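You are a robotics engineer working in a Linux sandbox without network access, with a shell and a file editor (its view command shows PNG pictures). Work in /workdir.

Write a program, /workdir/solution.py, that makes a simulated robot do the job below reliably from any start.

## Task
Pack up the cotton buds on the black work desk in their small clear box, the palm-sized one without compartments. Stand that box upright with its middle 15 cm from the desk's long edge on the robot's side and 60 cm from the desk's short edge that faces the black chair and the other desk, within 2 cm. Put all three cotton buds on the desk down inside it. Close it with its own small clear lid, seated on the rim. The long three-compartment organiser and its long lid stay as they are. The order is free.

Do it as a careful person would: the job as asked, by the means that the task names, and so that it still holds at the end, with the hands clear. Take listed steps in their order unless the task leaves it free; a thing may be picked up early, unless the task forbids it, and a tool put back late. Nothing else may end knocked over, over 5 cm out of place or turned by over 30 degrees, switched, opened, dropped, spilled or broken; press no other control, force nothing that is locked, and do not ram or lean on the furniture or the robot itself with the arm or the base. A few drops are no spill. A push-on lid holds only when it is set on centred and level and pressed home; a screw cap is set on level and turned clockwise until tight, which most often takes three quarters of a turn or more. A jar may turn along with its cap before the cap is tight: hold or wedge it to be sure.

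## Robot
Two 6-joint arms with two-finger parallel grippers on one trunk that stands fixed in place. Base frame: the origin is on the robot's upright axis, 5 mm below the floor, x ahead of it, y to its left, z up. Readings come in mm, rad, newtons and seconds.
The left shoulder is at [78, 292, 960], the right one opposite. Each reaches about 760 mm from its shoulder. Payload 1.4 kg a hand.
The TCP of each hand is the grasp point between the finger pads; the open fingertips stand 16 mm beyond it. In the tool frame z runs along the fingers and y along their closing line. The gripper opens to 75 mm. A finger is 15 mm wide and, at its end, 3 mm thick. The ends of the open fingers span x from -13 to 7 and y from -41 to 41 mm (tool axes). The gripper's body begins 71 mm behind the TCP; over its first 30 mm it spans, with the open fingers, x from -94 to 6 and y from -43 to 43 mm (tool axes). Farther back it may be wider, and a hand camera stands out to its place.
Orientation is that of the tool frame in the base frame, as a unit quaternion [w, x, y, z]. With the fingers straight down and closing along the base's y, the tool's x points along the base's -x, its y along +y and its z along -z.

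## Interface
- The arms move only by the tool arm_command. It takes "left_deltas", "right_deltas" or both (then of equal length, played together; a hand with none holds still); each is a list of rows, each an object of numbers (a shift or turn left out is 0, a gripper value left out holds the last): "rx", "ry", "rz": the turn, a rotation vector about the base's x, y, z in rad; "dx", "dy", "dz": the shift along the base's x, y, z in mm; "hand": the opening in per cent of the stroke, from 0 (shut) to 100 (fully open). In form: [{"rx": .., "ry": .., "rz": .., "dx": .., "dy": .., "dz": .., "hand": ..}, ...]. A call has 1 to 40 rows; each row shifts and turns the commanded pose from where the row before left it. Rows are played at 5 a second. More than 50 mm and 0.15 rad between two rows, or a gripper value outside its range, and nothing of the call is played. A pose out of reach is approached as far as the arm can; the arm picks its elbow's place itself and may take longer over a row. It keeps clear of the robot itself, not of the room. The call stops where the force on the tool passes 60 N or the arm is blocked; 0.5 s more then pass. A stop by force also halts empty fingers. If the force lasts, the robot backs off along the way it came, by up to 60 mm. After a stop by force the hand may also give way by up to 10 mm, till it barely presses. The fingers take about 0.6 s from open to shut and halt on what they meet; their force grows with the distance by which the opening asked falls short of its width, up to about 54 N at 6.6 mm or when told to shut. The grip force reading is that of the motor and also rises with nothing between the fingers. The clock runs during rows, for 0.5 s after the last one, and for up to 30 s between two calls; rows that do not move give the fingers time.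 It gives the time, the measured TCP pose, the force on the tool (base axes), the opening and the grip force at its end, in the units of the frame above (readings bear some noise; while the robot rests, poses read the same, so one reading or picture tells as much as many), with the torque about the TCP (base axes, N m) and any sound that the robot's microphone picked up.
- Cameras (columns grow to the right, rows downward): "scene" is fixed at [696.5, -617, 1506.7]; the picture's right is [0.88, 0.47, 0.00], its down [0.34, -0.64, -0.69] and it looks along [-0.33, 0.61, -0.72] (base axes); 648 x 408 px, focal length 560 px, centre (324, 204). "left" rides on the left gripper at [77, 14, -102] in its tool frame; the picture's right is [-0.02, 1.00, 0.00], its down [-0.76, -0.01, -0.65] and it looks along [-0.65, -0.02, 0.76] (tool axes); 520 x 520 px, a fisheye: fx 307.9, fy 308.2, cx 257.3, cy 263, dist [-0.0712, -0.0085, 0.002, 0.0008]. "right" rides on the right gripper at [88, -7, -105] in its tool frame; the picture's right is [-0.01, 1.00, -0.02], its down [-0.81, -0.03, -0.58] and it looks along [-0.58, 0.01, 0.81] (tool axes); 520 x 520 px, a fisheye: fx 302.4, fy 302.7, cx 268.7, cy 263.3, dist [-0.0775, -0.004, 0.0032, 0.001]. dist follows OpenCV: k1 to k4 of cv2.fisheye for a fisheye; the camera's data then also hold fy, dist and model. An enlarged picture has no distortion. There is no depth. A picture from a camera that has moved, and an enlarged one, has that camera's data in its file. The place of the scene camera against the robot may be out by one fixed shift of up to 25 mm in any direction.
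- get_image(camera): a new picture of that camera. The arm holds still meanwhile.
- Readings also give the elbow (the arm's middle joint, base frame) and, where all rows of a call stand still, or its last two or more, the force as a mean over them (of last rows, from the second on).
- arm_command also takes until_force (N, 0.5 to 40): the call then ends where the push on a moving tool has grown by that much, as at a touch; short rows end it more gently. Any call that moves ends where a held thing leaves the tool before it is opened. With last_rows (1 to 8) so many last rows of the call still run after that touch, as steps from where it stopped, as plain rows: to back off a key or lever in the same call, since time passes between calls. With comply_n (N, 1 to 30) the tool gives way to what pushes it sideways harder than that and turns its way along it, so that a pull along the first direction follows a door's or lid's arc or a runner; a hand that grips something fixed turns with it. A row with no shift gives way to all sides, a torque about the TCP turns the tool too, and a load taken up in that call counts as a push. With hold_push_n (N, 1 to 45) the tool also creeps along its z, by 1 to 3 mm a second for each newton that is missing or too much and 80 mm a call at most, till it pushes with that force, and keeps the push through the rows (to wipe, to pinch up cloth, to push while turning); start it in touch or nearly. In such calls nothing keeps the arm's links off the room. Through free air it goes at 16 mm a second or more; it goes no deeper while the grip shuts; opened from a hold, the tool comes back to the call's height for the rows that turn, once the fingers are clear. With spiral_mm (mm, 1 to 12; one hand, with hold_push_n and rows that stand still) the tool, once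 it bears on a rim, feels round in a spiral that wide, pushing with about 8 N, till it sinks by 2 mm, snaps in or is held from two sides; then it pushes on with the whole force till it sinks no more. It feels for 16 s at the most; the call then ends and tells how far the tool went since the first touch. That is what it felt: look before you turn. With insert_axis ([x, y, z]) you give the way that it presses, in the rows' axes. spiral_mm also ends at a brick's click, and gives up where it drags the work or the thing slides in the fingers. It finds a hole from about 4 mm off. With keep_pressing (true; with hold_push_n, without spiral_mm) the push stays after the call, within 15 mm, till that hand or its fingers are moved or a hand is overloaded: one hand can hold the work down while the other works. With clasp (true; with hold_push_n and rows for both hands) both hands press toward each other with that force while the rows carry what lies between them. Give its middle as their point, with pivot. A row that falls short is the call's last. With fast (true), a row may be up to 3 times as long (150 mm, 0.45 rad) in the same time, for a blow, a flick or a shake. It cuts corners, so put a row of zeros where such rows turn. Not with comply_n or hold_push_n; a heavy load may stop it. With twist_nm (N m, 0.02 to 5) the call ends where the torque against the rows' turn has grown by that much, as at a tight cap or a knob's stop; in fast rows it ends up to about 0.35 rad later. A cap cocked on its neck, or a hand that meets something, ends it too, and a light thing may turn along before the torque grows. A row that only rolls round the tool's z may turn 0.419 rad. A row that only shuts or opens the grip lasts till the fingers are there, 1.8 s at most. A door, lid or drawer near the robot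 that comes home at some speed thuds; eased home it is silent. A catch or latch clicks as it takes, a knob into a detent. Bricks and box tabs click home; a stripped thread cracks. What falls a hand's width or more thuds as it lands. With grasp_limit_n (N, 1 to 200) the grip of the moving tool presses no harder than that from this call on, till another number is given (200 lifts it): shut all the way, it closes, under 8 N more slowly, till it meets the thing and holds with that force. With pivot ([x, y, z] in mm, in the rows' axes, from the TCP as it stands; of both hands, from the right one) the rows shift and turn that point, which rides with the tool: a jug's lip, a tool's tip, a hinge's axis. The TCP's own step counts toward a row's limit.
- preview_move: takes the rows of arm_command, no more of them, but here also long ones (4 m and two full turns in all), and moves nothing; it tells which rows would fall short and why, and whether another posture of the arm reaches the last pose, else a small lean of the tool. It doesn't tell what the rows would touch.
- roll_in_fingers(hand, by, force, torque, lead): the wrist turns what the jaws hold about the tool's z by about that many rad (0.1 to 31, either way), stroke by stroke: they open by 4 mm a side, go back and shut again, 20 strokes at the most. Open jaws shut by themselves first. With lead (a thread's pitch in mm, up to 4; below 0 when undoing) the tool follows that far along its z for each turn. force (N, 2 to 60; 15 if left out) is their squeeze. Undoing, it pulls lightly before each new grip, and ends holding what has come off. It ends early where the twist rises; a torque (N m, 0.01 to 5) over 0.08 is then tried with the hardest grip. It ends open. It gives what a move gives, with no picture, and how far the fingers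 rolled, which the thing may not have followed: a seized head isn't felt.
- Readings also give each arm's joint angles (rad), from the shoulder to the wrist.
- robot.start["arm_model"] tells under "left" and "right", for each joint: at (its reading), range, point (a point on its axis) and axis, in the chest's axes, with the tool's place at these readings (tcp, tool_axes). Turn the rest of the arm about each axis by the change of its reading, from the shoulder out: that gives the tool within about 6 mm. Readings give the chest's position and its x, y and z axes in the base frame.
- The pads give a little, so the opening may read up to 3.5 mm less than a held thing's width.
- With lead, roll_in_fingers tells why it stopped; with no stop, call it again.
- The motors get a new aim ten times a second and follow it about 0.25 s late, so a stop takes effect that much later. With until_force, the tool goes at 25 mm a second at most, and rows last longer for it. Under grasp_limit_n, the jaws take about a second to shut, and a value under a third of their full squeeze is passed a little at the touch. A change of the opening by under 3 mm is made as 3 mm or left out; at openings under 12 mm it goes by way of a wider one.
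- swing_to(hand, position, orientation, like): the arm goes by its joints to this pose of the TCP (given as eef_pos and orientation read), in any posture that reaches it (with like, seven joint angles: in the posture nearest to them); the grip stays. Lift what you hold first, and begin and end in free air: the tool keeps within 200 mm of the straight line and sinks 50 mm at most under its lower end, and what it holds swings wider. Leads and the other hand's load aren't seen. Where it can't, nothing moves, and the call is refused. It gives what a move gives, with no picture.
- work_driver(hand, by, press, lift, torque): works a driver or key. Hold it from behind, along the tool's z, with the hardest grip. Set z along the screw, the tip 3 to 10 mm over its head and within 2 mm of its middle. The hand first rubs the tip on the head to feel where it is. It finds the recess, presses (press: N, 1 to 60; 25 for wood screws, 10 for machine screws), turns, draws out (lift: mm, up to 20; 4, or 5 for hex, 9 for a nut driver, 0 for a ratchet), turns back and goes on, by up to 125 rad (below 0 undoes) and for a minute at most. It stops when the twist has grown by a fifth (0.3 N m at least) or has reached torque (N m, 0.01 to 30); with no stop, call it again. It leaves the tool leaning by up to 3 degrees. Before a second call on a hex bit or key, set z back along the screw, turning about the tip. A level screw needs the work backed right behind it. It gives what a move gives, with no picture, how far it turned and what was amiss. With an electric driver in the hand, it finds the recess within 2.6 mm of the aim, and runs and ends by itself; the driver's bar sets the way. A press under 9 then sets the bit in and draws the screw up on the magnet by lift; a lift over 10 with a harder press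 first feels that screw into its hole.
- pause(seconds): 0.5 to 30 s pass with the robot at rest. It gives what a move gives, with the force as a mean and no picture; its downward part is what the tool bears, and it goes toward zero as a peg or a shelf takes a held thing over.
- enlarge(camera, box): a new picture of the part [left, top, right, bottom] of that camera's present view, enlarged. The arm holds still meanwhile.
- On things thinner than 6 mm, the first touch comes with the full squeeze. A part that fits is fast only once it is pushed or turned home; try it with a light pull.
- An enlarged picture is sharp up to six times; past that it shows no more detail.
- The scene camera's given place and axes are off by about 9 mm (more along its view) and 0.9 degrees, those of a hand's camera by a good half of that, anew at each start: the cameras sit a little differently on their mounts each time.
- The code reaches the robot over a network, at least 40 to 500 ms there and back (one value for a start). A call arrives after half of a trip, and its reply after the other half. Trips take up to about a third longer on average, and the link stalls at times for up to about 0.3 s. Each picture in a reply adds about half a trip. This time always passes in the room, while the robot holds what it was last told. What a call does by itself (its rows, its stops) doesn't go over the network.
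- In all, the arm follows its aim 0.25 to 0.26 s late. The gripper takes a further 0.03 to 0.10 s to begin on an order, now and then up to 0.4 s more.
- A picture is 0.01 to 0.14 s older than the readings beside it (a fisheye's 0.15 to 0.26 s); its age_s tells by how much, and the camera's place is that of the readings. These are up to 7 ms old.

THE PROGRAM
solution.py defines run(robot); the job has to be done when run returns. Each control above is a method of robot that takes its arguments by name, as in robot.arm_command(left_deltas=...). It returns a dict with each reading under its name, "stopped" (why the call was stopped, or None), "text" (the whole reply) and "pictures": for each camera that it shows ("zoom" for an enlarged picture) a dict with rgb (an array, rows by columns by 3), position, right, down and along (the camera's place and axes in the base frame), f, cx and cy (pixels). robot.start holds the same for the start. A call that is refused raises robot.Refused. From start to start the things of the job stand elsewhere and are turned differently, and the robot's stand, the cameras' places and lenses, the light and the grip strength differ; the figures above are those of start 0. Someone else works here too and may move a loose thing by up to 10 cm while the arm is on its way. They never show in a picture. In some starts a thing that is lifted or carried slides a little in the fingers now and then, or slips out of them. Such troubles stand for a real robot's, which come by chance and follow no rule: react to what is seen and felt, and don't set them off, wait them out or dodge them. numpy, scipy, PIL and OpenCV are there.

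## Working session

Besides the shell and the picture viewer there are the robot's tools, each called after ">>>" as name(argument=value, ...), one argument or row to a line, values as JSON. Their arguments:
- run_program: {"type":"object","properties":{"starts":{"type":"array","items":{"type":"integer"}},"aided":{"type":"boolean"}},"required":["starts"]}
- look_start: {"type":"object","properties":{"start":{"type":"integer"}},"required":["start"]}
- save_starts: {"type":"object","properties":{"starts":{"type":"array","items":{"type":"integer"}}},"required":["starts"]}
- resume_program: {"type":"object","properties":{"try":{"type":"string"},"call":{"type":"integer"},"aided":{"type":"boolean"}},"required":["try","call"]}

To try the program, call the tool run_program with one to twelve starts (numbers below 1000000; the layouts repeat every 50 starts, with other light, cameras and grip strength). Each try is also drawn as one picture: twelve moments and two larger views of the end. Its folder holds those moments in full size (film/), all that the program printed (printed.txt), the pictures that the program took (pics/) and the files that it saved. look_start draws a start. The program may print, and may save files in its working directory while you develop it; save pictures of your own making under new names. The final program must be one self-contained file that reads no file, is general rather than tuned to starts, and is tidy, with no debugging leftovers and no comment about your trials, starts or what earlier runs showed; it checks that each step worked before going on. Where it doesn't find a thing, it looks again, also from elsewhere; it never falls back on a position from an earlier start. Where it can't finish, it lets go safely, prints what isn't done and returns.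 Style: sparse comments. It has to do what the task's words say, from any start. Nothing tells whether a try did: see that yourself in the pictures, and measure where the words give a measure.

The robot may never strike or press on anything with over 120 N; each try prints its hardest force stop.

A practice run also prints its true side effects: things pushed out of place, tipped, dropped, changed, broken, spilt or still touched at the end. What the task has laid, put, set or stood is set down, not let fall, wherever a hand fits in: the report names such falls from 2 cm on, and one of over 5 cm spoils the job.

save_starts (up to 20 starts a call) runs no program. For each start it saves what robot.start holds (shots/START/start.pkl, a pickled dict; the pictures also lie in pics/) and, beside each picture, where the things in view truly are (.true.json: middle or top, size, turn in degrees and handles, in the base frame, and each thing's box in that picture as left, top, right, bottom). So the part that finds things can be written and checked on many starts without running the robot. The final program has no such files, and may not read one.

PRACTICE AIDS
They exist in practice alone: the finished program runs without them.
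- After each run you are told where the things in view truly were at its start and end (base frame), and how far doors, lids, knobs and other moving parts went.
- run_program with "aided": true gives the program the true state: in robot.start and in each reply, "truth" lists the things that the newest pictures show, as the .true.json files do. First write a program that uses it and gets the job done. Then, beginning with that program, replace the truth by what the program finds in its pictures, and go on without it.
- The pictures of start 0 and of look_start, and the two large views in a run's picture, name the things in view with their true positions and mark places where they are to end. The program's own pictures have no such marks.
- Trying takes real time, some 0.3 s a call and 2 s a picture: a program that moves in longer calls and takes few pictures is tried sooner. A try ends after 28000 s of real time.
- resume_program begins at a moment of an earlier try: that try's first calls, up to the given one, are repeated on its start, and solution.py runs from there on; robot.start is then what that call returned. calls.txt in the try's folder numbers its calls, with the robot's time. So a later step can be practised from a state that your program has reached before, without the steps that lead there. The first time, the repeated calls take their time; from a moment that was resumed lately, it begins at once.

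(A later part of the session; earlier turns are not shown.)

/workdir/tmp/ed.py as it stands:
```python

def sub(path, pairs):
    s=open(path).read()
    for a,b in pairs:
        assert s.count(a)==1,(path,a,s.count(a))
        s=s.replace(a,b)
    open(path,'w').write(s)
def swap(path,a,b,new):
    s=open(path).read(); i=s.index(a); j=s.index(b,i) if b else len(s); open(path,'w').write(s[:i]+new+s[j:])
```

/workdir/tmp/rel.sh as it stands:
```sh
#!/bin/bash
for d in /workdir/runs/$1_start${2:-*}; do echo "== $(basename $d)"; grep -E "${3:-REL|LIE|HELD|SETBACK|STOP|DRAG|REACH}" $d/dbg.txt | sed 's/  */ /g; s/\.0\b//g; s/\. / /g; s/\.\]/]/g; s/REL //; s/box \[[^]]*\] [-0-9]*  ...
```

```bash
cd /workdir && cat dev/arm.py; cat dev/final.py
```

```text
from vis import *  #dev


JOINTS = [0, 1, 3, 4, 5, 6]
DOWN = np.diag([-1., 1., -1.])
STROKE = 75.
TIP = np.array([6., 0., 16.])
CLEAR_RAY = np.array([-0.26, 0., 0.966])


class Setback(Exception):
    """A step went wrong; the job may go on after a fresh look."""


class GiveUp(Exception):
    """The job cannot go on."""


class Belief:
    """Kalman filter over the robot's calibration errors and the places of things."""

    def __init__(self):
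        self.x, self.cov, self.slots = np.zeros(0), np.zeros((0, 0)), {}

    def __getitem__(self, name):
        return self.x[self.slots[name]]

    def __contains__(self, name):
        return name in self.slots

    def set(self, name, mean, sigma):
        if name not in self.slots:
            n = len(sigma)
            self.slots[name] = np.arange(n) + len(self.x)
            self.x, self.cov = np.pad(self.x, (0, n)), np.pad(self.cov, (0, n))
        self.fade(name, 0., sigma)
        self.x[self.slots[name]] = mean

    def fade(self, name, keep, sigma):
        k = self.slots[name]
        self.x[k] *= keep
        self.cov[k] *= keep
        self.cov[:, k] *= keep
        self.cov[k, k] += (1 - keep ** 2) * np.square(sigma)

    def update(self, names, residual, gate=np.inf):
        """Takes in residual() = 0, given in standard deviations, unless it is over gate of them off."""
        k = np.concatenate([self.slots[n] for n in names])
        prior = self.x.copy()
        for _ in range(3):
            r = residual()
            H = np.zeros((len(r), len(prior)))
            for i in k:
                self.x[i] += 1e-5
                H[:, i] = (residual() - r) / 1e-5
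                self.x[i] -= 1e-5
            surprise = -r - H @ (prior - self.x)
            weight = inv(H @ self.cov @ H.T + np.eye(len(r)))
            gain = self.cov @ H.T @ weight
            self.x = prior + gain @ surprise
        self.misfit = np.sqrt(surprise @ weight @ surprise)
        if self.misfit > gate:
            self.x = prior
            return False
        rest = np.eye(len(prior)) - gain @ H
        self.cov = rest @ self.cov @ rest.T + gain @ gain.T
        return True


class Chain:
    """Kinematics of one arm, in the frame of its readings."""

    def __init__(self, model, chest):
        self.model, self.chest = model, frame(p=chest)
        self.at = np.array(model['at'])[JOINTS]
        self.low, self.high = np.array(model['range'])[JOINTS].T
        self.side = -np.sign(model['axis'][0][2])
        _, points, tool = self.joints(np.array([0, 0, 1, 1, 1, 0]) * np.pi / 2)
        self.base, self.shoulder = points[0, :2], points[1] - np.r_[points[0, :2], 0]
        self.upper, fore = points[2, 2] - points[1, 2], points[3] - points[2]
        self.fore, self.crook = np.linalg.norm(fore), np.arctan2(fore[2], fore[0])
        self.drop = points[3, 2] - points[4, 2]
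        self.wrist = apply(inv(tool), np.r_[points[3, :2], points[4, 2]])
        self.low[2] = self.crook + 0.15

    def joints(self, q):
        T, axes, points = self.chest, [], []
        for j, turn in zip(JOINTS, q - self.at):
            axis, point = unit(np.array(self.model['axis'][j])), np.array(self.model['point'][j])
            axes.append(T[:3, :3] @ axis)
            points.append(apply(T, point))
            R = rot(axis * turn)
            T = T @ frame(R, point - R @ point)
        return np.array(axes), np.array(points), T @ frame(np.array(self.model['tool_axes']).T, self.model['tcp'])

    def forward(self, q):
        return self.joints(q)[2]

    def solve(self, T):
        """Joint angles for a tool pose, and how far (mm) the arm could still stretch there."""
        w = apply(T, self.wrist)
        bearing = np.arctan2(*(w[:2] - self.base)[::-1])
        R = rot(UP * -bearing) @ T[:3, :3]
        pitch, swing = np.arctan2(R[0, 2], R[2, 2]) % (2 * np.pi), np.arcsin(np.clip(R[1, 2], -1, 1))
        rolled = (rot((0, pitch - np.pi, 0)) @ rot((swing, 0, 0)) @ DOWN).T @ R
        r = np.linalg.norm(w[:2] - self.base) - self.shoulder[0] - self.drop * np.sin(pitch)
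        z = w[2] - self.shoulder[2] - self.drop * np.cos(pitch)
        a, b = self.upper, self.fore
        bend = np.arccos(np.clip((r * r + z * z - a * a - b * b) / (2 * a * b), -1, 1))
        lean = np.arctan2(r, z) - np.arctan2(b * np.sin(bend), a + b * np.cos(bend))
        q = np.array([-self.side * bearing, lean, bend + self.crook, pitch - lean - bend - self.crook,
                      np.pi / 2 + self.side * swing, -self.side * yaw_of(rolled)])
        return q, a + b - np.hypot(r, z)

    def reaches(self, T, spare=8., margin=0.08):
        q, slack = self.solve(T)
        return slack >= spare and np.all((q > self.low + margin) & (q < self.high - margin))

    def error_modes(self, q):
        """Tool shifts and turns due to joint offsets, sag under weight and a misplaced base."""
        axes, points, tool = self.joints(q)
        tcp, eye = tool[:3, 3], np.eye(3)
        by_joint = np.c_[np.cross(axes, tcp - points), axes].T
        loads = [(1.2, points[1:3].mean(axis=0)), (1.0, points[2:4].mean(axis=0)),
                 (1.4, apply(tool, (-40, 0, -130)))]
        torque = [sum(kg * np.cross(c - points[j], -0.01 * UP) @ axes[j] for kg, c in loads[j - 1:]) for j in (1, 2, 3)]
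        tilt = np.c_[np.cross(eye[:2], tcp - points[0]), eye[:2]].T
        return np.hstack([by_joint, by_joint[:, 1:4] * torque, np.eye(6)[:, :3], tilt])


class Camera:
    """A camera whose true pose, eye(), depends on the belief's states."""

    def __init__(self, robot, belief, name):
        self.robot, self.belief, self.name = robot, belief, name
        self.lens = robot.start['pictures'][name]

    def look(self, points=None, margin=0., eye=None):
        """The whole picture, or an enlarged one of the points (None if they are out of sight)."""
        eye = self.eye() if eye is None else eye
        if points is None:
            return View(self.robot.get_image(camera=self.name)['pictures'][self.name], eye)
        whole = View(self.lens, eye)
        uv, pad = whole.project(points), margin / whole.pixel_mm(np.mean(points, axis=0))
        box = np.clip([uv.min(axis=0) - pad, uv.max(axis=0) + pad], 0, whole.grey.shape[::-1]).astype(int)
        if np.min(box[1] - box[0]) < 12:
            return None
        view = View(self.robot.enlarge(camera=self.name, box=box.ravel().tolist())['pictures']['zoom'], eye)
        VIEWS.append((len(LOG) - 1, view.T))  #dbg
        return view


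class Scene(Camera):
    def __init__(self, robot, belief):
        super().__init__(robot, belief, 'scene')
        self.given, self.states = camera_frame(self.lens), ['scene']
        belief.set('scene', 0., [15, 15, 20, .015, .015, .015])

    def eye(self):
        return self.given @ twist(self.belief['scene'])


def shifted(T, shift, turn=(0, 0, 0)):
    return frame(rot(turn) @ T[:3, :3], T[:3, 3] + shift)


def difference(A, B):
    return np.r_[A[:3, 3] - B[:3, 3], rotvec(A[:3, :3] @ B[:3, :3].T)]


def straight(start, end, step=25.):
    d = difference(end, start)
    n = int(max(np.linalg.norm(d[:3]) / step, np.linalg.norm(d[3:]) / 0.12)) + 1
    return [shifted(start, d[:3] * k / n, d[3:] * k / n) for k in range(1, n + 1)]


class Arm(Camera):
    """One arm with its camera. Poses are true ones unless they are called readings or aims."""

    MODE_SIGMA = [.015, .04, .03, .04, .03, .04, .003, .005, .02, 8, 8, 8, .01, .01]
    LOCAL_SIGMA = [1.5, 1.5, 1., .004, .004, .004]
    MOUNT_SIGMA = [4, 4, 10, .008, .008, .008]
    STIFFNESS = np.array([80, 80, 80, 20, 15, 15]) * 1e3
    LEAD = np.array([.03, 0, 0, 0, .04, .04])

    def __init__(self, robot, belief, name):
        super().__init__(robot, belief, name)
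        self.chain = Chain(robot.start['arm_model'][name], robot.start['chest position'])
        self.side = self.chain.side
        self.states = [name + ' ' + s for s in ('modes', 'local', 'mount')]
        for state, sigma in zip(self.states, (self.MODE_SIGMA, self.LOCAL_SIGMA, self.MOUNT_SIGMA)):
            belief.set(state, 0., sigma)
        self.note(robot.start)
        self.aim, self.seen_at, self.parked = self.reading, self.q, False
        self.mount = inv(self.reading) @ camera_frame(self.lens)
        for x, y in ((380, 300), (380, 0), (480, 200)):
            modes = self.chain.error_modes(self.chain.solve(frame(DOWN, (x, self.side * y, 800)))[0])
            belief.update(self.states[:1], lambda: modes[:3] @ belief[self.states[0]] / (8, 8, 4))

    def note(self, reply):
        w, x, y, z = reply[self.name + '_orientation']
        self.reading = frame(Rotation.from_quat([x, y, z, w]).as_matrix(), reply[self.name + '_eef_pos'])
        self.q = self.chain.solve(self.reading)[0]
        self.modes = self.chain.error_modes(self.q)
        self.width = reply[self.name + '_grip_width']
        self.force = np.array(reply[self.name + '_contact_force'])

    def corrected(self, reading, modes):
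        e = modes @ self.belief[self.states[0]] + self.belief[self.states[1]]
        return shifted(reading, e[:3], e[3:])

    def as_read(self, T):
        reading = T
        for _ in range(3):
            modes = self.chain.error_modes(self.chain.solve(reading)[0])
            reading = T @ inv(self.corrected(reading, modes)) @ reading
        return reading

    @property
    def pose(self):
        return self.corrected(self.reading, self.modes)

    @property
    def eye_mount(self):
        return self.mount @ twist(self.belief[self.states[2]])

    def eye(self):
        return self.pose @ self.eye_mount

    def look(self, *args, **kwargs):
        # What the error model leaves over holds only near the posture in which it was seen.
        moved = np.linalg.norm((self.q - self.seen_at) / (1, 1, 1, 1, 1, 2))
        self.belief.fade(self.states[1], np.exp(-moved / 1.5), self.LOCAL_SIGMA)
        self.seen_at = self.q
        return super().look(*args, **kwargs)

    def reaches(self, T, spare=12.):
        return self.chain.reaches(self.as_read(T), spare)

    def distance(self, P):
        return np.linalg.norm(P[:2] - self.chain.base)

    def bearing(self, P):
        return np.arctan2(*(P[:2] - self.chain.base)[::-1])

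    def facing(self, T):
        """The same thing's pose with its x leading away from this arm."""
        return T @ flat(0, 0, 0, np.pi * (T[:2, 0] @ (T[:2, 3] - self.chain.base) < 0))

    def near_side(self, T):
        """1 if the y of the thing at T leads toward this arm, else -1."""
        return np.sign(T[:2, 1] @ (self.chain.base - T[:2, 3]))

    def leaning(self, P, tilt, roll):
        return rot(UP * self.bearing(P)) @ rot((0, -tilt, 0)) @ rot(UP * roll) @ DOWN

    def vantage(self, P, distance, roll):
        """Pose from which the camera sees P from about that far, as steeply as the reach allows."""
        for tilt, scale in product(np.arange(0, 0.95, 0.1), (1, 0.85, 1.2)):
            R = self.leaning(P, tilt, roll)
            T = frame(R, P - R @ (scale * distance * CLEAR_RAY + self.mount[:3, 3]))
            if apply(T, [(6, -41, 16), (6, 41, 16)])[:, 2].min() > P[2] + 35 and self.reaches(T):
                return T
        return None

    def rows(self, aims):
        self.parked = False
        for T in aims:
            step = difference(T, self.aim)
            self.aim = shifted(self.aim, step[:3], step[3:])
            yield dict(zip(('dx', 'dy', 'dz', 'rx', 'ry', 'rz'), step.tolist()))

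    def play(self, aims, opening=None, **options):
        for i in range(0, len(aims), 40):
            rows = list(self.rows(aims[i:i + 40]))
            if opening is not None:
                rows[0]['hand'] = float(100 * opening / STROKE)
            reply = self.robot.arm_command(**{self.name + '_deltas': rows}, **options)
            self.note(reply)
            shortfall = max(map(float, re.findall(r'short by ([\d.]+) mm', reply['text'])), default=0)
            if reply['stopped'] or shortfall > 5:
                self.aim = self.reading
                raise Setback(reply['stopped'] or 'a pose was out of reach')

    def grip(self, opening, force=200):
        self.play([self.aim] * 4, opening, grasp_limit_n=force)

    def shift(self, by, step=10.):
        way = straight(self.aim, self.eased(shifted(self.aim, by)), step)
        self.play(way + way[-1:])

    def lift(self, height):
        """Rises after a way down. The first step only takes up the joints' friction, which would draw the hand in."""
        slack = 6 * np.r_[unit(self.aim[:2, 3] - self.chain.base), 0] + 15 * UP
        start = self.eased(shifted(self.aim, slack + UP * max(0, self.reading[2, 3] - self.aim[2, 3])))
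        way = straight(self.aim, start, 12) + straight(start, self.eased(shifted(start, height * UP)), 10)
        r0 = self.reading  #dbg
        self.play(way + way[-1:])
        dbg('   lift', height, rot(-UP * self.bearing(r0[:3, 3])) @ (self.reading - r0)[:3, 3], np.degrees(rot(-UP * self.bearing(r0[:3, 3])) @ difference(self.reading, r0)[3:]))

    def strained(self, force, steps=8):
        """Aims that bend the soft joints till the fingertips, where they stand, push with that much more force."""
        axes, points, _ = self.chain.joints(self.q)
        bend = np.sum(axes * np.cross(apply(self.reading, TIP) - points, force), axis=1) / self.STIFFNESS
        q = self.chain.solve(self.aim)[0]
        rest = inv(self.chain.forward(q)) @ self.aim
        return [self.chain.forward(q + bend * (k + 1) / steps) @ rest for k in range(steps)]

    def eased(self, aim):
        """The aim, drawn in as far as the arm needs."""
        inward = np.r_[unit(self.chain.base - aim[:2, 3]), 0]
        options = (shifted(aim, inward * d) for d in range(0, 120, 3))
        return next((T for T in options if self.chain.reaches(shifted(T, 10 * UP), 2, 0.02)), aim)

    def curved(self, start, end, step=35.):
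        """Way by the joints, at heights that run evenly from start to end."""
        a, b = self.chain.solve(start)[0], self.chain.solve(end)[0]
        n = int(max(np.linalg.norm(end[:3, 3] - start[:3, 3]) / step, np.abs(b - a).max() / 0.13)) + 1
        while True:
            way = [self.chain.forward(a + (b - a) * k / n) for k in range(1, n)] + [end.copy()]
            for k, T in enumerate(way, 1):
                T[2, 3] = start[2, 3] + (end[2, 3] - start[2, 3]) * k / n
            steps = np.array([difference(B, A) for A, B in zip([start] + way, way)])
            if np.all(np.linalg.norm(steps.reshape(-1, 2, 3), axis=2) < (1.2 * step, 0.14)):
                return way
            if n > 200:
                raise Setback('no way was found')
            n += 1 + n // 5

    def go(self, T, level=0., opening=None, within=None, step=35.):
        """Goes to T, travelling no lower than level. Every joint arrives from the same side each time,
        so that friction and play repeat; with within (mm), the arrival is repeated till it is that close."""
        goal = self.as_read(T)
        level += goal[2, 3] - T[2, 3]
        above = self.eased(shifted(goal, UP * max(20, level - goal[2, 3])))
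        lead = self.chain.forward(self.chain.solve(above)[0] + self.LEAD)
        for _ in range(6 if within else 1):
            risen = self.eased(shifted(self.aim, UP * max(0, level - self.aim[2, 3])))
            way = straight(self.aim, risen, step) + self.curved(risen, lead, step) + [lead]
            way += straight(lead, above, 8) + [above] + straight(above, shifted(goal, UP * 8), step)
            self.play(way + straight(way[-1], goal, 3) + [goal], opening)
            self.aim = self.reading
            error = np.linalg.norm(difference(goal, self.reading) * (1, 1, .3, 20, 20, 40))
            dbg('go', difference(goal, self.reading)[:3], error)
            if not within or error < within:
                return
        if error > within + 3:
            raise Setback('the hand did not get to its place')

    def park(self):
        if not self.parked:
            self.go(frame(rot((0, -0.15, 0)) @ DOWN, (280, self.side * 450, 990)), 890, STROKE)
            self.parked = True

    def calibrate(self):
        """Finds where the camera sits on its bracket, from the fingertips that it sees."""
        seen = 0
        for opening, sides in ((STROKE, (-1, 1)), (0, (0,))):
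            self.grip(opening)
            for side in sides:
                tip = TIP + (0, side * (self.width / 2 + 1), 0)
                view = self.look([tip - 8 * UP], 22, self.eye_mount)
                pixel = find_tip(view, tip)

                def residual():
                    view.T = self.eye_mount
                    return (view.project(tip) - pixel) * view.pixel_mm(tip) / 0.25
                seen += pixel is not None and self.belief.update(self.states[2:], residual, 4.5)
                dbg('tip', self.belief.misfit, self.belief[self.states[2]])
        return seen == 3
"""Builds the tidy solution from the development parts."""
import ast, re, sys
parts = [open('/workdir/dev/%s.py' % n).read() for n in ('geo', 'vis', 'arm', 'world', 'job')]
src = ''.join(parts)
lines = [l for l in src.split('\n') if not l.endswith('#dev') and not l.endswith('#dbg')]
src = '\n'.join(lines)
drop = set()
for node in ast.walk(ast.parse(src)):
    if isinstance(node, ast.Expr) and isinstance(node.value, ast.Call) and getattr(node.value.func, 'id', '') in ('dbg', 'show', 'rel', 'state'):
        drop |= set(range(node.lineno, node.end_lineno + 1))
    if isinstance(node, ast.Assign) and getattr(node.targets[0], 'attr', '') == 'dbg':
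        drop |= set(range(node.lineno, node.end_lineno + 1))
for k in sorted(drop):
    assert re.match(r'\s*(dbg|show|rel|state)\(|\s*\w+\.dbg =', lines[k - 1]), lines[k - 1]
src = '\n'.join(l for k, l in enumerate(lines, 1) if k not in drop)
src = src.replace("        self.misfit = np.sqrt(surprise @ weight @ surprise)\n        if self.misfit > gate:", "        if surprise @ weight @ surprise > gate ** 2:")
head = '"""Packs the three cotton buds into their clear box, closes it and stands it at its place on the desk."""\n'
open(sys.argv[1] if len(sys.argv) > 1 else '/workdir/solution.py', 'w').write(head + src)
```

```bash
cd /workdir && cat tmp/chain.sh; cat tmp/seg.sh; ls runs | sed 's/_.*//' | uniq -c | tail -30; for r in 072 073 074 075; do echo == $r; bash tmp/chain.sh $r; done 2>&1 | cut -c1-260 | head -120
```

```text
#!/bin/bash
bash /workdir/tmp/rel.sh $1 "${2:-*}" "REL|SETBACK|unreach" | cut -c1-70 | awk '/^==/{printf "\n%s ", $2; next} {gsub(/^\[[0-9]*\] /,""); sub(/ belief.*/,""); sub(/ lid \[/," ["); sub(/tilt /,"t"); printf "| %s ", $0}'; echo
#!/bin/bash
awk -F'[][]' -v a=$2 -v b=$3 '$2>=a && $2<=b' /workdir/runs/$1/dbg.txt | grep -vE "${4:-\] go |misfit|lift|wood}" | sed 's/  */ /g; s/\.0\b//g' | cut -c1-150
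      8 051
     12 052
      1 053
      1 054
      8 055
      1 056
      1 057
     12 058
      1 059
      1 060
      3 061
     12 062
      1 063
      1 064
     12 065
      1 066
      8 067
      6 068
      6 069
      8 070
     10 071
     12 072
      1 073
      6 074
      4 075
     12 076
     10 077
     10 078
      1 079
      1 080
== 072

072_start300 | FREE [-3 -5 14] 0 t6 [14 35] | NUDGE [-4 0 12] 0 t3 [15 29] | NUDGE [ 0 0 10] 0 t1 [15 26] | PRESSED [ 0 0 10] 0 t0 [15 24] 
072_start302 | FREE [-4 -4 15] 1 t6 [14 35] | NUDGE [-4 1 12] 0 t3 [15 29] | NUDGE [ 0 1 12] 0 t2 [15 28] | PRESSED [ 0 1 10] 0 t0 [15 24] 
072_start304 | FREE [-4 -4 14] 0 t6 [14 34] | NUDGE [-4 0 12] 0 t3 [14 29] | NUDGE [ 0 0 11] 0 t3 [15 28] | PRESSED [0 0 9] -1 t0 [15 24] 
072_start308 | FREE [-5 -5 14] 1 t6 [14 35] | NUDGE [-4 0 12] 0 t3 [15 29] | NUDGE [ 0 0 12] 0 t3 [15 29] | PRESSED [ 0 0 10] 0 t0 [15 24] 
072_start309 | FREE [-3 -3 14] -1 t6 [14 34] | NUDGE [-5 1 12] 0 t3 [15 29] | NUDGE [ 0 0 11] 0 t1 [15 26] | PRESSED [0 0 9] 0 t0 [15 24] 
072_start312 | FREE [-6 -3 14] -1 t6 [14 34] | NUDGE [-7 1 12] 0 t4 [14 29] | NUDGE [ 0 1 11] 0 t2 [15 28] | PRESSED [0 0 9] 0 t0 [15 24] 
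072_start315 | FREE [ 99 87 -23] 23 t0 [-17 -8] | NUDGE [ 99 87 -23] 23 t0 [-17 -8] | NUDGE [-5 -1 12] 0 t3 [15 29] | PRESSED [-5 -1 12] 0 t3 [15 29] 
072_start317 | FREE [-5 3 14] 1 t6 [14 34] | NUDGE [-12 -20 13] 3 t8 [11 35] | FREE [-7 3 14] 0 t6 [14 34] | NUDGE [-6 -2 12] 0 t3 [14 29] | NUDGE [ 0 0 11] 0 t1 [16 27] | PRESSED [0 0 9] 0 t0 [15 24] 
072_start321 | SETBACK the bud is not in the fingers | FREE [-4 4 14] 0 t6 [14 34] | NUDGE [-4 -1 12] 0 t3 [14 29] | NUDGE [ 0 0 11] 0 t3 [15 28] | PRESSED [0 0 9] 0 t0 [15 24] 
072_start324 | SETBACK a bud lay out of reach | FREE [ 3 -3 14] 0 t6 [14 34] | NUDGE [ 4 0 11] 0 t3 [14 29] | NUDGE unreachable | PRESSED [ 4 0 11] 0 t3 [14 29] | NUDGE unreachable | PRESSED [ 4 0 11] 0 t3 [14 29] | FREE [-6 -2 14] 0 t6 [14 34] | NUDGE [-6 4 1
072_start327 | FREE [-3 -4 15] 0 t6 [15 35] | NUDGE [-4 0 13] 0 t3 [15 30] | NUDGE [-4 0 13] 0 t3 [15 30] | PRESSED [-4 0 12] 1 t3 [15 30] | NUDGE [-4 0 12] 0 t3 [15 30] | PRESSED [-5 0 12] 1 t3 [15 30] | SETBACK the box was moved | TIPPED [ 3 -7 10] -1 t54 [1
072_start328 | FREE [-4 -3 14] -1 t6 [14 34] | NUDGE [-6 1 12] 0 t3 [15 29] | NUDGE [ 0 1 10] 0 t1 [15 26] | PRESSED [ 1 0 10] 0 t0 [15 24] 
== 073

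073_start308 | FREE [-3 -4 14] 0 t6 [14 34] | NUDGE [-7 10 14] 5 t6 [13 34] | NUDGE [-10 -2 13] -2 t5 [14 33] | NUDGE [ 1 0 11] 0 t1 [15 26] | PRESSED [ 0 0 10] 1 t0 [15 24] 
== 074

074_start308 | FREE [-3 -4 14] 1 t6 [14 35] | NUDGE [-3 1 12] 0 t3 [15 29] | NUDGE [ 1 0 12] 0 t1 [17 27] | PRESSED [ 0 0 10] 0 t0 [15 24] 
074_start325 | SETBACK the box was moved | SETBACK a bud lay out of reach 
074_start326 | SETBACK the bud is not in the fingers | SETBACK a bud lay out of reach | FREE [-4 5 14] 0 t6 [14 34] | NUDGE [-5 -1 12] 0 t3 [14 29] | NUDGE [ 0 0 12] 0 t3 [15 29] | PRESSED [0 1 9] 0 t0 [15 24] | SETBACK stopped in row 7 (left hand): the arm wa
074_start352 | FREE [-5 -4 14] 0 t6 [14 35] | NUDGE [-5 1 12] 0 t3 [15 29] | NUDGE [ 1 0 13] 0 t2 [16 29] | PRESSED [ 0 0 10] 0 t0 [15 24] 
074_start371 | FREE [-3 5 14] 0 t6 [14 34] | NUDGE [-3 -1 12] 0 t3 [14 29] | NUDGE [ 0 0 12] 0 t1 [16 27] | PRESSED [1 0 9] 0 t0 [15 24] | SETBACK the hand did not get to its place | SETBACK the hand did not get to its place 
074_start378 | FREE [-3 -5 14] 0 t6 [14 35] | NUDGE [-4 1 12] 0 t3 [15 29] | NUDGE [ 0 1 12] 0 t3 [15 28] | PRESSED [ 0 0 10] 0 t0 [15 24] 
== 075

075_start325 | FREE [-4 4 14] 0 t6 [13 34] | NUDGE [-4 -1 11] 0 t3 [14 29] | NUDGE [ 0 -1 11] 0 t1 [16 26] | PRESSED [0 0 9] 0 t0 [15 24] 
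075_start326 | SETBACK the bud is not in the fingers | SETBACK a bud lay out of reach | FREE [-3 3 14] 0 t6 [14 34] | NUDGE [-3 -1 12] 0 t3 [14 29] | NUDGE [ 0 0 11] 0 t2 [15 28] | PRESSED [0 0 9] 0 t0 [15 24] 
075_start352 | FREE [-5 -4 14] 0 t6 [14 35] | NUDGE [-6 1 12] 0 t3 [15 29] | NUDGE [ 0 1 10] 0 t0 [16 25] | PRESSED [ 1 0 10] 0 t0 [15 24] 
075_start371 | FREE [-3 4 14] 0 t6 [14 34] | NUDGE [-5 -1 12] 0 t3 [14 29] | NUDGE [ 0 0 11] 0 t3 [15 28] | PRESSED [0 0 9] 0 t0 [15 24] 
```

```bash
cd /workdir && df -h . | tail -1; du -sh runs; ls runs/*/log.pkl | sed 's/runs.//; s/.log.pkl//' | tr '\n' ' '; cat dev/e31.py; echo ------; cat dev/e32.py; echo -----; cat dev/e29.py
```

```text
/dev/vda        252G   28G   54G  35% /
26G	runs
004_start0 005_start0 007_start1 007_start3 008_start1 010_start1 011_start1 012_start0 012_start13 012_start16 013_start13 014_start13 015_start13 016_start18 016_start2 016_start20 016_start25 016_start28 016_start8 017_start1 017_start12 017_start15 019_start0 019_start13 020_start0 020_start1 020_start15 020_start25 020_start27 020_start8 021_start0 022_start0 023_start1 023_start15 023_start27 024_start1 024_start15 024_start4 024_start5 025_start4 025_start5 026_start4 027_start5 028_start5 029_start5 030_start5 031_start1 031_start15 031_start4 031_start5 032_start1 033_start1 034_start1 035_start1 035_start10 035_start4 035_start6 035_start7 035_start9 036_start14 036_start2 036_start4 036_start8 036_start9 037_start11 037_start12 037_start13 037_start16 037_start17 037_start18 037_start50 037_start53 038_start18 038_start19 038_start20 038_start21 038_start22 038_start23 038_start26 038_start28 038_start29 039_start21 040_start21 041_start21 042_start26 043_start26 044_start19 045_start21 046_start21 047_start21 048_start21 049_start21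 050_start18 050_start24 050_start26 050_start52 050_start58 050_start59 050_start65 050_start75 050_start77 050_start78 051_start102 051_start103 051_start108 051_start114 051_start123 051_start125 051_start128 051_start75 052_start101 052_start103 052_start104 052_start105 052_start106 052_start107 052_start110 052_start112 052_start114 052_start121 052_start123 052_start75 053_start121 054_start121 055_start121 055_start171 055_start21 055_start51 055_start54 055_start63 055_start64 055_start71 056_start51 057_start51 058_start101 058_start109 058_start111 058_start115 058_start116 058_start117 058_start118 058_start121 058_start171 058_start21 058_start51 058_start71 059_start1 060_start1 062_start119 062_start120 062_start122 062_start124 062_start125 062_start126 062_start127 062_start128 062_start129 062_start150 062_start152 062_start158 063_start150 064_start150 065_start201 065_start202 065_start203 065_start204 065_start205 065_start206 065_start207 065_start208 065_start210 065_start212 065_start213 065_start214 066_start201 067_start214 067_start215 067_start216 067_start217 067_start218 067_start219 067_start220 067_start221 068_start214 068_start217 068_start218 068_start219 068_start220 068_start221 069_start214 069_start217 069_start218 069_start219 069_start220 069_start221 070_start214 070_start217 070_start218 070_start219 070_start220 070_start222 070_start223 070_start224 071_start250 071_start254 071_start255 071_start256 071_start257 071_start260 071_start261 071_start263 071_start266 071_start274 072_start300 072_start302 072_start304 072_start308 072_start309 072_start312 072_start315 072_start317 072_start321 072_start324 072_start327 072_start328 073_start308 074_start308 074_start325 074_start326 074_start352 074_start371 074_start378 075_start325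 075_start326 075_start352 075_start371 079_start42 080_start42 _JOB = []
_init = Job.__init__
def _i(self, robot):
    _init(self, robot); _JOB[:] = [self]
    self.rng = np.random.default_rng(int(robot.start['pictures']['scene']['rgb'].sum()) % 100000)
    self.left_slips = {'bud': 0, 'lid': 3, 'box': 0}
Job.__init__ = _i
_play = Arm.play
def _p(self, aims, opening=None, **o):
    job = _JOB[0] if _JOB else None
    if job and job.held and job.held[0] is self and opening is None and len(aims) > 11 and not getattr(job, 'backing', 0) \
            and np.linalg.norm((aims[-1] - self.aim)[:2, 3]) > 40:
        kind = 'bud' if self.width < 10 else 'box' if self.width < 63 else 'lid'
        if job.left_slips[kind] and job.rng.random() < 0.6:
            job.left_slips[kind] -= 1
            near = [k for k, T in enumerate(aims) if 4 < np.linalg.norm((T - aims[-1])[:2, 3]) < (400 if kind == 'box' else 110)]
            k = int(job.rng.choice(near)) + 1
            _play(self, aims[:k])
            _play(self, [self.aim] * 3, 20 if kind == 'bud' else STROKE, grasp_limit_n=200)
            self.aim = self.reading
            self.look(); dbg('INJECT', kind); show('cotton bud', 'cotton bud box', 'cotton bud box lid')
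            raise Setback('injected slip')
    return _play(self, aims, opening, **o)
Arm.play = _p
_pb = Job.put_back
def _b(self):
    self.backing = 1
    try: _pb(self)
    finally: self.backing = 0
Job.put_back = _b
Job.fill_box = lambda self: bool(self.locate(BOX))
------


_init32 = Job.__init__
def _i32(self, robot):
    _init32(self, robot); self.skids = {True, False}
Job.__init__ = _i32
-----
_JOB = []
_init = Job.__init__
def _i(self, robot):
    _init(self, robot); _JOB[:] = [self]
    self.rng = np.random.default_rng(int(robot.start['pictures']['scene']['rgb'].sum()) % 100000)
    self.left_slips = {'bud': 3, 'lid': 2, 'box': 1}
Job.__init__ = _i
_play = Arm.play
def _p(self, aims, opening=None, **o):
    job = _JOB[0] if _JOB else None
    if job and job.held and job.held[0] is self and opening is None and len(aims) > 11 and not getattr(job, 'backing', 0) \
            and np.linalg.norm((aims[-1] - self.aim)[:2, 3]) > 40:
        kind = 'bud' if self.width < 10 else 'box' if self.width < 63 else 'lid'
        if job.left_slips[kind] and job.rng.random() < 0.55:
            job.left_slips[kind] -= 1
            near = [k for k, T in enumerate(aims) if 4 < np.linalg.norm((T - aims[-1])[:2, 3]) < (400 if kind == 'box' else 110)]
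            k = int(job.rng.choice(near)) + 1
            _play(self, aims[:k])
            _play(self, [self.aim] * 3, 20 if kind == 'bud' else STROKE, grasp_limit_n=200)
            self.aim = self.reading
            self.look(); dbg('INJECT', kind); show('cotton bud', 'cotton bud box', 'cotton bud box lid')
            raise Setback('injected slip')
    return _play(self, aims, opening, **o)
Arm.play = _p
_pb = Job.put_back
def _b(self):
    self.backing = 1
    try: _pb(self)
    finally: self.backing = 0
Job.put_back = _b
```

```bash
cd /workdir && cat tmp/rel.sh; for r in 050 051 052 055 058 062 065 067 068 069 070 071 072 079 080; do bash tmp/chain.sh $r; done 2>&1 | sed -E 's/ t[0-9]+ \[[-0-9 ]*\]//g; s/SETBACK[^|]*\| //g; s/NUDGE/N/g; s/PRESSED/P/g; s/FREE /F /g' | cut -c1-220 | grep -v '^$'
```

```text
#!/bin/bash
for d in /workdir/runs/$1_start${2:-*}; do echo "== $(basename $d)"; grep -E "${3:-REL|LIE|HELD|SETBACK|STOP|DRAG|REACH}" $d/dbg.txt | sed 's/  */ /g; s/\.0\b//g; s/\. / /g; s/\.\]/]/g; s/REL //; s/box \[[^]]*\] [-0-9]* //' | cut -c1-130; done
050_start18 | ON [-2 -4 18] 0 | F [-2 -4 15] -1 | N [-3 0 12] 0 | N [ 0 0 12] 0 | P [ 0 0 10] 0 
050_start24 | ON [-2 -4 14] 0 | F [-3 -4 14] -1 | N [-3 1 11] 0 | N [ 1 1 11] 0 | P [0 0 9] 0 
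050_start26 | ON [-4 4 14] 0 | F [-5 4 14] 0 | N [-7 -6 14] -5 | N [ 1 -2 12] 0 | N [ 1 0 12] 0 | P [0 1 9] 0 
050_start52 | ON [-4 -3 16] 0 | F [-4 -3 14] 0 | N [-7 3 14] 3 | N [ 0 0 10] 0 | P [ 1 0 10] 0 
050_start58 | ON [-3 -5 15] 0 | F [-4 -5 14] -1 | N [-5 0 12] 0 | N [ 0 0 11] 0 | P [ 0 0 10] 0 
050_start59 | ON [-4 -4 15] 0 | F [-4 -4 14] 0 | N [-7 0 12] 0 | N [ 1 0 10] 0 | P [1 0 9] 0 
050_start65 | ON [-4 3 15] 0 | F [-4 3 14] 0 | N [-3 0 12] 0 | N [ 0 0 12] 0 | P [ 0 0 10] 0 
050_start75 
050_start77 | ON [-2 -4 17] 0 | F [-2 -4 15] 0 | N [-2 0 12] 0 | N [ 0 0 12] 0 | P [ 0 0 10] 0 
050_start78 | ON [-3 -4 15] 0 | F [-4 -2 14] 1 | N [-5 1 12] 0 | N [ 0 0 13] 0 | P [ 0 0 10] 0 
051_start102 
051_start103 
051_start108 
051_start114 
051_start123 
051_start125 
051_start128 
051_start75 
052_start101 | ON [-4 -3 15] 0 | F [-4 -4 14] 0 | N [-4 1 12] 0 | N [ 0 0 12] 0 | P [ 0 0 10] 0 
052_start103 | ON [-2 -4 14] -1 | F [-2 -5 14] -1 | N [-9 4 14] 14 | N [ 0 -7 11] 0 | N [ 0 0 12] 0 | P [0 0 9] 0 
052_start104 | ON [-3 -3 14] 1 | F [-3 -3 14] 0 | N [-4 0 12] 0 | N [ 1 0 11] 0 | P [1 0 9] 0 
052_start105 | ON [-4 -7 15] 0 | F [-4 -8 14] 0 | N [-5 0 12] 0 | N [ 0 0 12] -1 | P [ 0 0 10] -1 
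052_start106 | ON [-3 -2 15] 0 | F [-4 -2 15] 0 | N [-2 1 12] 0 | N [ 1 1 12] 0 | P [ 0 0 10] 0 
052_start107 | ON [-4 -5 14] 0 | F [-4 -5 14] 0 | N [-4 1 12] 0 | N [ 0 0 11] 0 | P [0 0 9] 0 
052_start110 | ON [-2 -3 15] 1 | F [-2 -4 14] 1 | N [-3 1 12] 0 | N [ 1 0 12] 0 | P [0 0 9] 0 
052_start112 | ON [-3 -2 14] 0 | F [-4 -3 14] 0 | N [-4 0 12] 0 | N [ 0 0 12] 0 | P [0 0 9] 0 
052_start114 | ON [-3 -3 14] 0 | F [-4 -4 14] 0 | N [-4 -1 14] 0 | N [ 0 -1 12] 0 | N [ 0 0 11] 0 | P [0 0 9] 0 
052_start121 | ON [-4 4 14] 0 | F [-5 2 14] 0 | N [-5 0 12] -1 | N [-6 0 12] -1 | P [-5 0 12] 0 | N [-5 0 12] -1 | TIPPED [ 6 5 11] -1 | FREED [ 3 2 -12] 0 
052_start123 | ON [-3 -5 15] 0 | F [-4 -3 15] 0 | N [-4 0 12] 0 | N [ 0 0 12] 0 | P [ 0 -1 10] 0 
052_start75 | ON [-3 3 14] 0 | F [-3 4 14] 0 | N [-4 -1 11] 0 | N [ 0 0 12] 0 | P [1 0 9] 0 
055_start121 | F [-4 -3 14] 0 | N [ 1 -3 12] 0 
055_start171 | F [-3 -5 14] 0 | N [ 0 -6 11] 0 
055_start21 | F [-4 -3 14] 0 | N [ 4 -9 14] -9 
055_start51 | F [-4 -4 14] 0 | N [ 2 -10 14] -7 | N [ -3 -11 12] -1 | N [ -2 -12 12] -1 | P [ -2 -11 12] -1 | SETBACK stopped in row 7 (right hand): the force on the tool pas 
055_start54 | F [-3 -4 14] 0 | N [ 0 -5 11] 0 | N [ 0 0 11] 0 | P [1 0 9] 0 
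055_start63 | F [-5 -5 14] 0 | N [ 1 -6 12] 0 | N [ 0 0 11] 0 | P [ 0 0 10] 0 
055_start64 | F [-4 -5 14] 0 | N [-1 -5 11] 0 | N [ 0 0 12] 0 | P [0 0 9] 0 
055_start71 | F [-4 3 14] 0 | N [ 1 5 11] 0 | N [ 0 0 11] 0 | P [1 0 9] 0 
058_start101 | F [-3 -4 14] 1 | N [-4 0 12] 0 | TIPPED [ 7 -3 10] 1 | PUSHED [ 7 -2 11] 1 | PUSHED [ 7 -3 10] 1 | PUSHED [ 7 -3 10] 1 | PUSHED [ 7 -3 11] 1 | PUSHED [ 7 -3 10] 2 | PUSHED [0 0 9] 0 | FREED [ 0 0 10] 0 | P
058_start109 | F [-4 -4 14] -1 | N [-5 0 12] 0 | F [-4 -4 14] 0 | N [-5 0 12] 0 | F [-3 -4 14] 0 | N [-4 0 12] 0 | N [ 0 1 11] 0 | P [0 0 9] 0 
058_start111 | F [195 98 -25] -25 | N [-3 4 14] 0 | N [ 0 0 11] 0 | P [ 0 0 11] 0 
058_start115 | F [-6 5 14] -1 | N [-6 -1 12] 0 | N [ 1 0 12] 0 | P [ 0 0 10] 0 
058_start116 | F [-6 -4 14] 0 | N [-10 7 14] 7 | N [-20 -19 13] -18 | N [ -1 -26 13] -17 | N [-10 0 12] 0 | N [ 0 1 11] 0 | P [ 1 0 10] 0 
058_start117 | F [-2 5 14] 0 | N [-4 0 12] 0 | N [-3 -1 12] -1 | P [-3 0 12] 0 | N [-3 0 12] -1 | P [-3 0 12] 0 | TIPPED [5 6 9] -1 | PUSHED [5 7 9] -1 | PUSHED [6 8 8] -1 | PUSHED [6 8 6] 0 | PUSHED [5 7 5] 0 | PUSHED [
058_start118 | F [-4 -3 15] 1 | N [-4 1 12] 0 | N [ 0 0 11] 0 | P [ 0 0 11] 0 
058_start121 | F [-5 2 14] 0 | N [-5 -1 12] 0 | N [ 1 0 12] 0 | P [0 0 9] 0 
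058_start171 | F [-5 4 14] 0 | N [-12 -17 13] -5 | N [-15 1 11] 0 | N [ 0 0 11] 0 | P [0 0 9] 0 
058_start21 | F [-2 3 14] 0 | N [-3 0 12] 0 | N [ 0 -1 12] 0 | P [ 1 -1 9] 0 
058_start51 | F [-3 -3 14] 0 | N [-4 0 12] 1 | TIPPED [ 8 -3 10] 1 | PUSHED [ 8 -3 10] 1 | PUSHED [ 8 -2 10] 1 | PUSHED [ 9 -3 7] 1 | PUSHED [ 8 -3 5] 0 | PUSHED [ 8 -3 5] 0 | PUSHED [ 8 -3 5] 0 | PUSHED [ 8 -3 5] 0 | PU
058_start71 | F [-3 6 14] 0 | N [-5 1 14] 0 | N [-5 0 12] 0 | N [ 1 0 11] 0 | P [ 1 -1 9] 0 
062_start119 | F [-4 -4 14] -1 | N [-6 -1 14] 0 | N [-6 1 12] 0 | N [ 1 1 11] 0 | P [ 1 1 10] 0 
062_start120 | F [-4 -3 14] 0 | N [-4 1 11] 0 | N [ 0 0 11] 0 | P [-1 0 9] 0 
062_start122 | F [-5 -5 14] 0 | N [-4 1 12] 0 | N [ 0 -1 12] 0 | P [ 1 0 10] 0 
062_start124 | F [-4 -4 14] -1 | N [-5 1 11] 0 | N [ 1 1 11] 0 | P [0 0 9] 0 
062_start125 | F [-2 3 14] 0 | N [-2 -1 12] 0 | N [ 0 0 11] 0 | P [1 0 9] 0 
062_start126 | F [-4 3 14] 0 | N [-6 -1 12] 0 | N [ 0 0 12] 0 | P [1 0 9] 0 
062_start127 | F [-2 -5 15] 0 | N [-4 0 12] 0 | N [ 1 0 13] 0 | P [ 1 0 10] 0 
062_start128 | F [-3 -5 14] 1 | N [-3 1 12] 0 | N [ 0 1 11] 0 | P [ 0 0 10] 0 
062_start129 | F [-2 -4 14] 0 | N [-8 2 15] 7 | F [-4 -2 14] 0 | N [-3 0 12] 0 | N [ 0 0 11] -1 | P [ 0 0 10] 0 
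062_start150 | N [ 37 -16 12] -4 | N unreachable | F [-2 -4 14] 1 | N [-2 0 12] 0 | N [ 0 0 12] 0 | P [ 1 0 10] 0 
062_start152 | F [-5 -4 14] 0 | N [-5 2 12] 0 | N [ 0 0 12] 0 | P [ 0 0 10] 0 
062_start158 | F [-3 -4 14] 1 | N [-3 0 12] 0 | N [ 0 1 11] 1 | P [ 0 0 10] -1 
065_start201 | F [-4 -3 14] -1 | N [-3 1 13] 0 | N [ 0 1 13] 0 | P [ 0 0 10] 0 
065_start202 | F [-6 -5 14] 0 | N [-6 1 12] 0 | N [ 0 0 11] 0 | P [ 1 0 10] 0 
065_start203 | F [-3 -5 14] 1 | N [-4 0 12] 0 | N [ 0 1 10] 0 | P [1 0 9] 0 
065_start204 | F [-2 -2 14] 0 | N [-3 1 12] 0 | N [ 0 -1 11] 0 | P [ 0 -1 9] 0 
065_start205 | N [-6 1 12] 0 | N [ 0 0 12] 0 | P [ 0 0 10] 0 
065_start206 | F [-4 -4 14] 0 | N [-4 1 12] 0 | N [ 0 0 12] 0 | P [ 1 0 10] 0 
065_start207 | F [-4 -4 14] 0 | N [-3 0 12] 0 | N [ 1 0 11] 0 | P [0 0 9] 0 
065_start208 | F [-4 -4 14] 0 | N [-4 1 12] 0 | N [ 0 1 11] 0 | P [ 0 0 10] 0 
065_start210 | F [-3 -2 14] 0 | N [-4 1 12] 0 | N [ 0 0 10] 0 | P [0 0 9] 0 
065_start212 | F [-3 -3 14] 0 | N [-3 0 12] 0 | N [ 1 1 11] 0 | P [0 0 9] 0 
065_start213 | F [-4 -3 14] 0 | N [-4 0 12] 0 | N [ 0 1 11] 0 | P [1 0 9] 0 
065_start214 | F [-4 -4 14] 0 | N [-3 1 12] 0 | N [ 1 0 11] 0 | P [0 0 9] 0 
067_start214 | SETBACK a bud was moved 
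067_start215 | N [ 2 87 -5] -1 | N [-8 0 12] 0 | P [-8 0 12] 0 
067_start216 | F [-4 -4 15] 0 | N [-5 -1 15] 1 | N [-5 0 12] 0 | N [ 0 1 11] 0 | P [ 0 1 11] 0 
067_start217 | SETBACK a bud was moved 
067_start218 | SETBACK the bud did not go into the box 
067_start219 | SETBACK a bud was moved 
067_start220 | SETBACK a bud was moved 
067_start221 | F [-1 6 14] 0 | N [-3 0 12] 0 | N [ 0 0 11] 0 | P [0 0 9] 0 
068_start214 
068_start217 | SETBACK a bud was moved 
068_start218 
068_start219 | SETBACK stopped in row 25 (left hand): the held thing left the t 
068_start220 
068_start221 
069_start214 
069_start217 
069_start218 | SETBACK the bud is not in the fingers 
069_start219 
069_start220 
069_start221 | SETBACK the bud is not in the fingers 
070_start214 | N [-15 3 11] 0 | N [ 0 0 10] 0 | P [1 1 9] 0 
070_start217 | N [54 13 9] -12 | P [54 14 9] -12 | F [-3 5 14] 0 | N [-4 0 12] 0 | N [ 0 0 12] 0 | P [0 0 9] 0 
070_start218 | F [-4 -4 15] 0 | N [-12 27 12] 10 | N [ 0 7 12] 0 | N [ 0 7 12] 0 | P [-1 10 12] 0 | N [-1 10 12] 1 | P [-1 10 12] 1 
070_start219 | F [-3 -4 14] 0 | N [-4 0 12] 0 | N [ 0 0 11] 0 | P [ 0 0 10] 0 
070_start220 | SETBACK a bud leans on the rim, too near a wall 
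070_start222 | F [-4 -3 14] 1 | N [-4 0 12] 0 | N [ 0 1 12] 0 | P [ 0 0 10] 0 
070_start223 | N unreachable | F [-2 -5 15] 0 | N [-3 0 12] 0 | N [ 1 1 12] 0 | P [ 0 0 10] 0 
070_start224 | SETBACK injected slip 
071_start250 | F [-3 -3 14] 0 | N [-4 1 12] 0 | N [ 1 0 11] 0 | P [ 0 0 10] 0 
071_start254 | F [-4 -3 14] 0 | N [-6 1 12] 0 | N [ 1 -1 9] 0 | P [ 1 -1 9] 0 
071_start255 | N [ 1 3 12] 0 | P [ 0 3 12] 0 
071_start256 | F [-3 -5 14] 0 | N [-4 1 12] 0 | N [ 0 0 13] 0 | P [ 0 0 10] 0 
071_start257 | F [-3 -4 14] 1 | N [-5 1 12] 0 | N [ 0 0 11] 0 | P [1 0 9] 0 
071_start260 | F [-4 -3 14] 0 | N [-4 1 12] 0 | N [ 0 0 10] 0 | P [0 1 9] 0 
071_start261 | N [-19 -11 13] -2 | N [-20 2 11] 0 | P [-20 2 11] 0 | N [-1 -2 12] 1 | P [-1 -2 12] 1 | TIPPED [-1 -2 12] 1 | PUSHED [-1 -2 12] 1 | PUSHED [-1 -2 12] 1 | PUSHED [-1 -2 12] 1 | PUSHED [-1 -2 12] 1 | PUSHED 
071_start263 | N [ 1 8 11] 0 | P [ 1 8 11] 0 | N [ 0 0 11] -1 | P [0 0 9] -1 
071_start266 | N [ 0 1 11] 0 | P [ 0 1 10] 0 
071_start274 | F [-3 -4 14] 0 | N [-6 5 14] 3 | N [ 0 5 11] 0 | P [ 1 5 11] 0 | N [ 1 -1 11] 0 | P [ 0 -1 9] 0 
072_start300 | F [-3 -5 14] 0 | N [-4 0 12] 0 | N [ 0 0 10] 0 | P [ 0 0 10] 0 
072_start302 | F [-4 -4 15] 1 | N [-4 1 12] 0 | N [ 0 1 12] 0 | P [ 0 1 10] 0 
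072_start304 | F [-4 -4 14] 0 | N [-4 0 12] 0 | N [ 0 0 11] 0 | P [0 0 9] -1 
072_start308 | F [-5 -5 14] 1 | N [-4 0 12] 0 | N [ 0 0 12] 0 | P [ 0 0 10] 0 
072_start309 | F [-3 -3 14] -1 | N [-5 1 12] 0 | N [ 0 0 11] 0 | P [0 0 9] 0 
072_start312 | F [-6 -3 14] -1 | N [-7 1 12] 0 | N [ 0 1 11] 0 | P [0 0 9] 0 
072_start315 | F [ 99 87 -23] 23 | N [ 99 87 -23] 23 | N [-5 -1 12] 0 | P [-5 -1 12] 0 
072_start317 | F [-5 3 14] 1 | N [-12 -20 13] 3 | F [-7 3 14] 0 | N [-6 -2 12] 0 | N [ 0 0 11] 0 | P [0 0 9] 0 
072_start321 | F [-4 4 14] 0 | N [-4 -1 12] 0 | N [ 0 0 11] 0 | P [0 0 9] 0 
072_start324 | F [ 3 -3 14] 0 | N [ 4 0 11] 0 | N unreachable | P [ 4 0 11] 0 | N unreachable | P [ 4 0 11] 0 | F [-6 -2 14] 0 | N [-6 4 14] 2 | N [-7 -1 11] 0 | N [0 1 9] 0 | P [0 0 9] 0 
072_start327 | F [-3 -4 15] 0 | N [-4 0 13] 0 | N [-4 0 13] 0 | P [-4 0 12] 1 | N [-4 0 12] 0 | P [-5 0 12] 1 | TIPPED [ 3 -7 10] -1 | PUSHED [ 3 -7 10] -1 | PUSHED [ 3 -7 10] -1 | PUSHED [ 3 -7 10] -2 | PUSHED [ 3 -7 10
072_start328 | F [-4 -3 14] -1 | N [-6 1 12] 0 | N [ 0 1 10] 0 | P [ 1 0 10] 0 
079_start42 | F [-4 -3 15] 0 | N [-5 0 12] 0 | N [ 0 0 11] 1 | P [ 0 0 10] 0 
080_start42 | F | N | LIE [-4 1 12] 0 | N | P | LIE [ 0 0 10] 0 
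```

```bash
cd /workdir && ls -la --time-style=full-iso dev/e*.py | awk '{print $7, $9, $5}' | cut -c1-8,19- | sort -k2 -V | tail -18; for e in 24 25 26 27 28; do echo "#### e$e"; cat dev/e$e.py; done | cut -c1-170
```

```text
08:52:57 dev/e16.py 919
08:58:51 dev/e17.py 1449
09:07:30 dev/e18.py 1314
09:28:27 dev/e19.py 1200
09:48:53 dev/e20.py 666
09:50:35 dev/e21.py 1276
12:19:40 dev/e22.py 2159
11:59:13 dev/e23.py 1635
14:14:10 dev/e24.py 244
13:11:01 dev/e25.py 905
13:54:47 dev/e26.py 892
15:17:26 dev/e27.py 1062
16:56:07 dev/e28.py 258
17:10:41 dev/e29.py 1389
19:27:05 dev/e30.py 838
19:55:46 dev/e31.py 1439
22:13:34 dev/e32.py 121
23:59:36 dev/e33.py 494
#### e24
_N = int(open('/workdir/resume.txt').read().split()[1])
for _n in ('lay_lid', 'take', 'close_box'):
    def _f(self, *a, _o=getattr(Old, _n), _w=getattr(Job, _n)):
        return (_o if len(LOG) < _N else _w)(self, *a)
    setattr(Job, _n, _f)
#### e25
def _run(robot):
    job = Job(robot)
    sc = job.overview()
    m = job.chart(sc, job.desk, 2.5)
    job.belief.set('desk', truth('work desk')[0]['top'][2], [2])
    L = truth('cotton bud box lid')[0]['centre']; B = truth('cotton bud box')[0]['centre']
    job.assume(BOX, tpose('cotton bud box'), 1); job.studied = [1]
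    job.overview()
    out = []
    for score, T in match_shell(job.chart(sc, job.desk, 2.5), LID, 5):
        job.assume(LID, T, 50); n = len(_OUT)
        ok = job.sight(sc, LID, 55, True)
        what = 'LID' if np.linalg.norm(T[:2, 3] - L[:2]) < 30 else 'box' if np.linalg.norm(T[:2, 3] - B[:2]) < 30 else '-'
        best = max([float(l.split()[-1]) for l in _OUT[n:n + 3] if ' fit ' in l], default=0)
        out.append('%s %.2f/%.2f %s' % (what, score, best, ('YES', (job.place('lid')[:2, 3] - L[:2]).round()) if ok else 'no'))
    print(' | '.join(out).replace('array', ''))
#### e26
def squeeze_lid(self, arm, side):
    lid = arm.facing(self.place('lid'))
    T = flat(*lid[:2, 3], self.desk + 10, yaw_of(lid))
    pitch = self.pitch_for(arm, T) or 0.35
    T = shifted(T, 1.5 * side, 0.24 * np.cross(side, UP))
    self.move(arm, over(T, 32, pitch), STROKE, within=1.5)
    arm.shift(-38 * T[:3, 2], 2)
    print('down', untwist(inv(over(T, 0, pitch)) @ arm.pose)[:3].round(1))
    arm.grip(0, 40)
    say(self, 'SQUEEZED', arm.width)
    arm.grip(STROKE)
    arm.shift(40 * T[:3, 2])
    arm.lift(20)
    say(self, 'OFF')
_nudge = Job.nudge_lid
@once
def trial(self, side):
    arm = self.worker
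    _nudge(self, -arm.facing(self.place('lid'))[:3, 0] * (1, 1, 0)); say(self, 'X')
    _nudge(self, side); say(self, 'Y')
    self.locate(LID, arm)
    print(self.lie_of_lid(arm))
    squeeze_lid(self, arm, side)
    self.press_lid(arm); say(self, 'P')
Job.nudge_lid = trial
#### e27
def _run(robot):
    job = Job(robot)
    out = []
    rng = np.random.default_rng(0)
    for arm in job.arms:
        arm.park()
    for arm in job.arms:
        for _ in range(250):
            y, z = rng.uniform(-100, 480) * arm.side, rng.choice([755, 755, 790, 830, 880, 950])
            R = arm.leaning(np.array([300, y]), rng.uniform(0, 0.7) ** 2, rng.uniform(-2, 2)) @ rot((rng.uniform(-.3, .3), 0, 0))
            poses = [frame(R, np.array([x, y, z], float) - R @ TIP) for x in range(420, 110, -8)]
            ok = [arm.chain.reaches(T) for T in poses] + [False]
            if not any(ok): continue
            a = ok.index(True); poses = poses[a:ok.index(False, a)]
            aim = arm.aim
            rows = list(arm.rows(poses)); arm.aim = aim
            try: r = robot.preview_move(**{arm.name + '_deltas': rows})
            except robot.Refused as e:
                dbg('refused', e); continue
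            LOG.pop()
            out.append((arm.name, poses, r['text'], arm.mount))
    import pickle; pickle.dump(out, open('prev.pkl', 'wb'))
#### e28
_N = int(open('/workdir/resume.txt').read().split()[1])
for _n in ('cover_box', 'take', 'close_box', 'fill_box'):
    def _f(self, *a, _o=getattr(Old, _n), _w=getattr(Job, _n)):
        return (_o if len(LOG) < _N else _w)(self, *a)
    setattr(Job, _n, _f)
```

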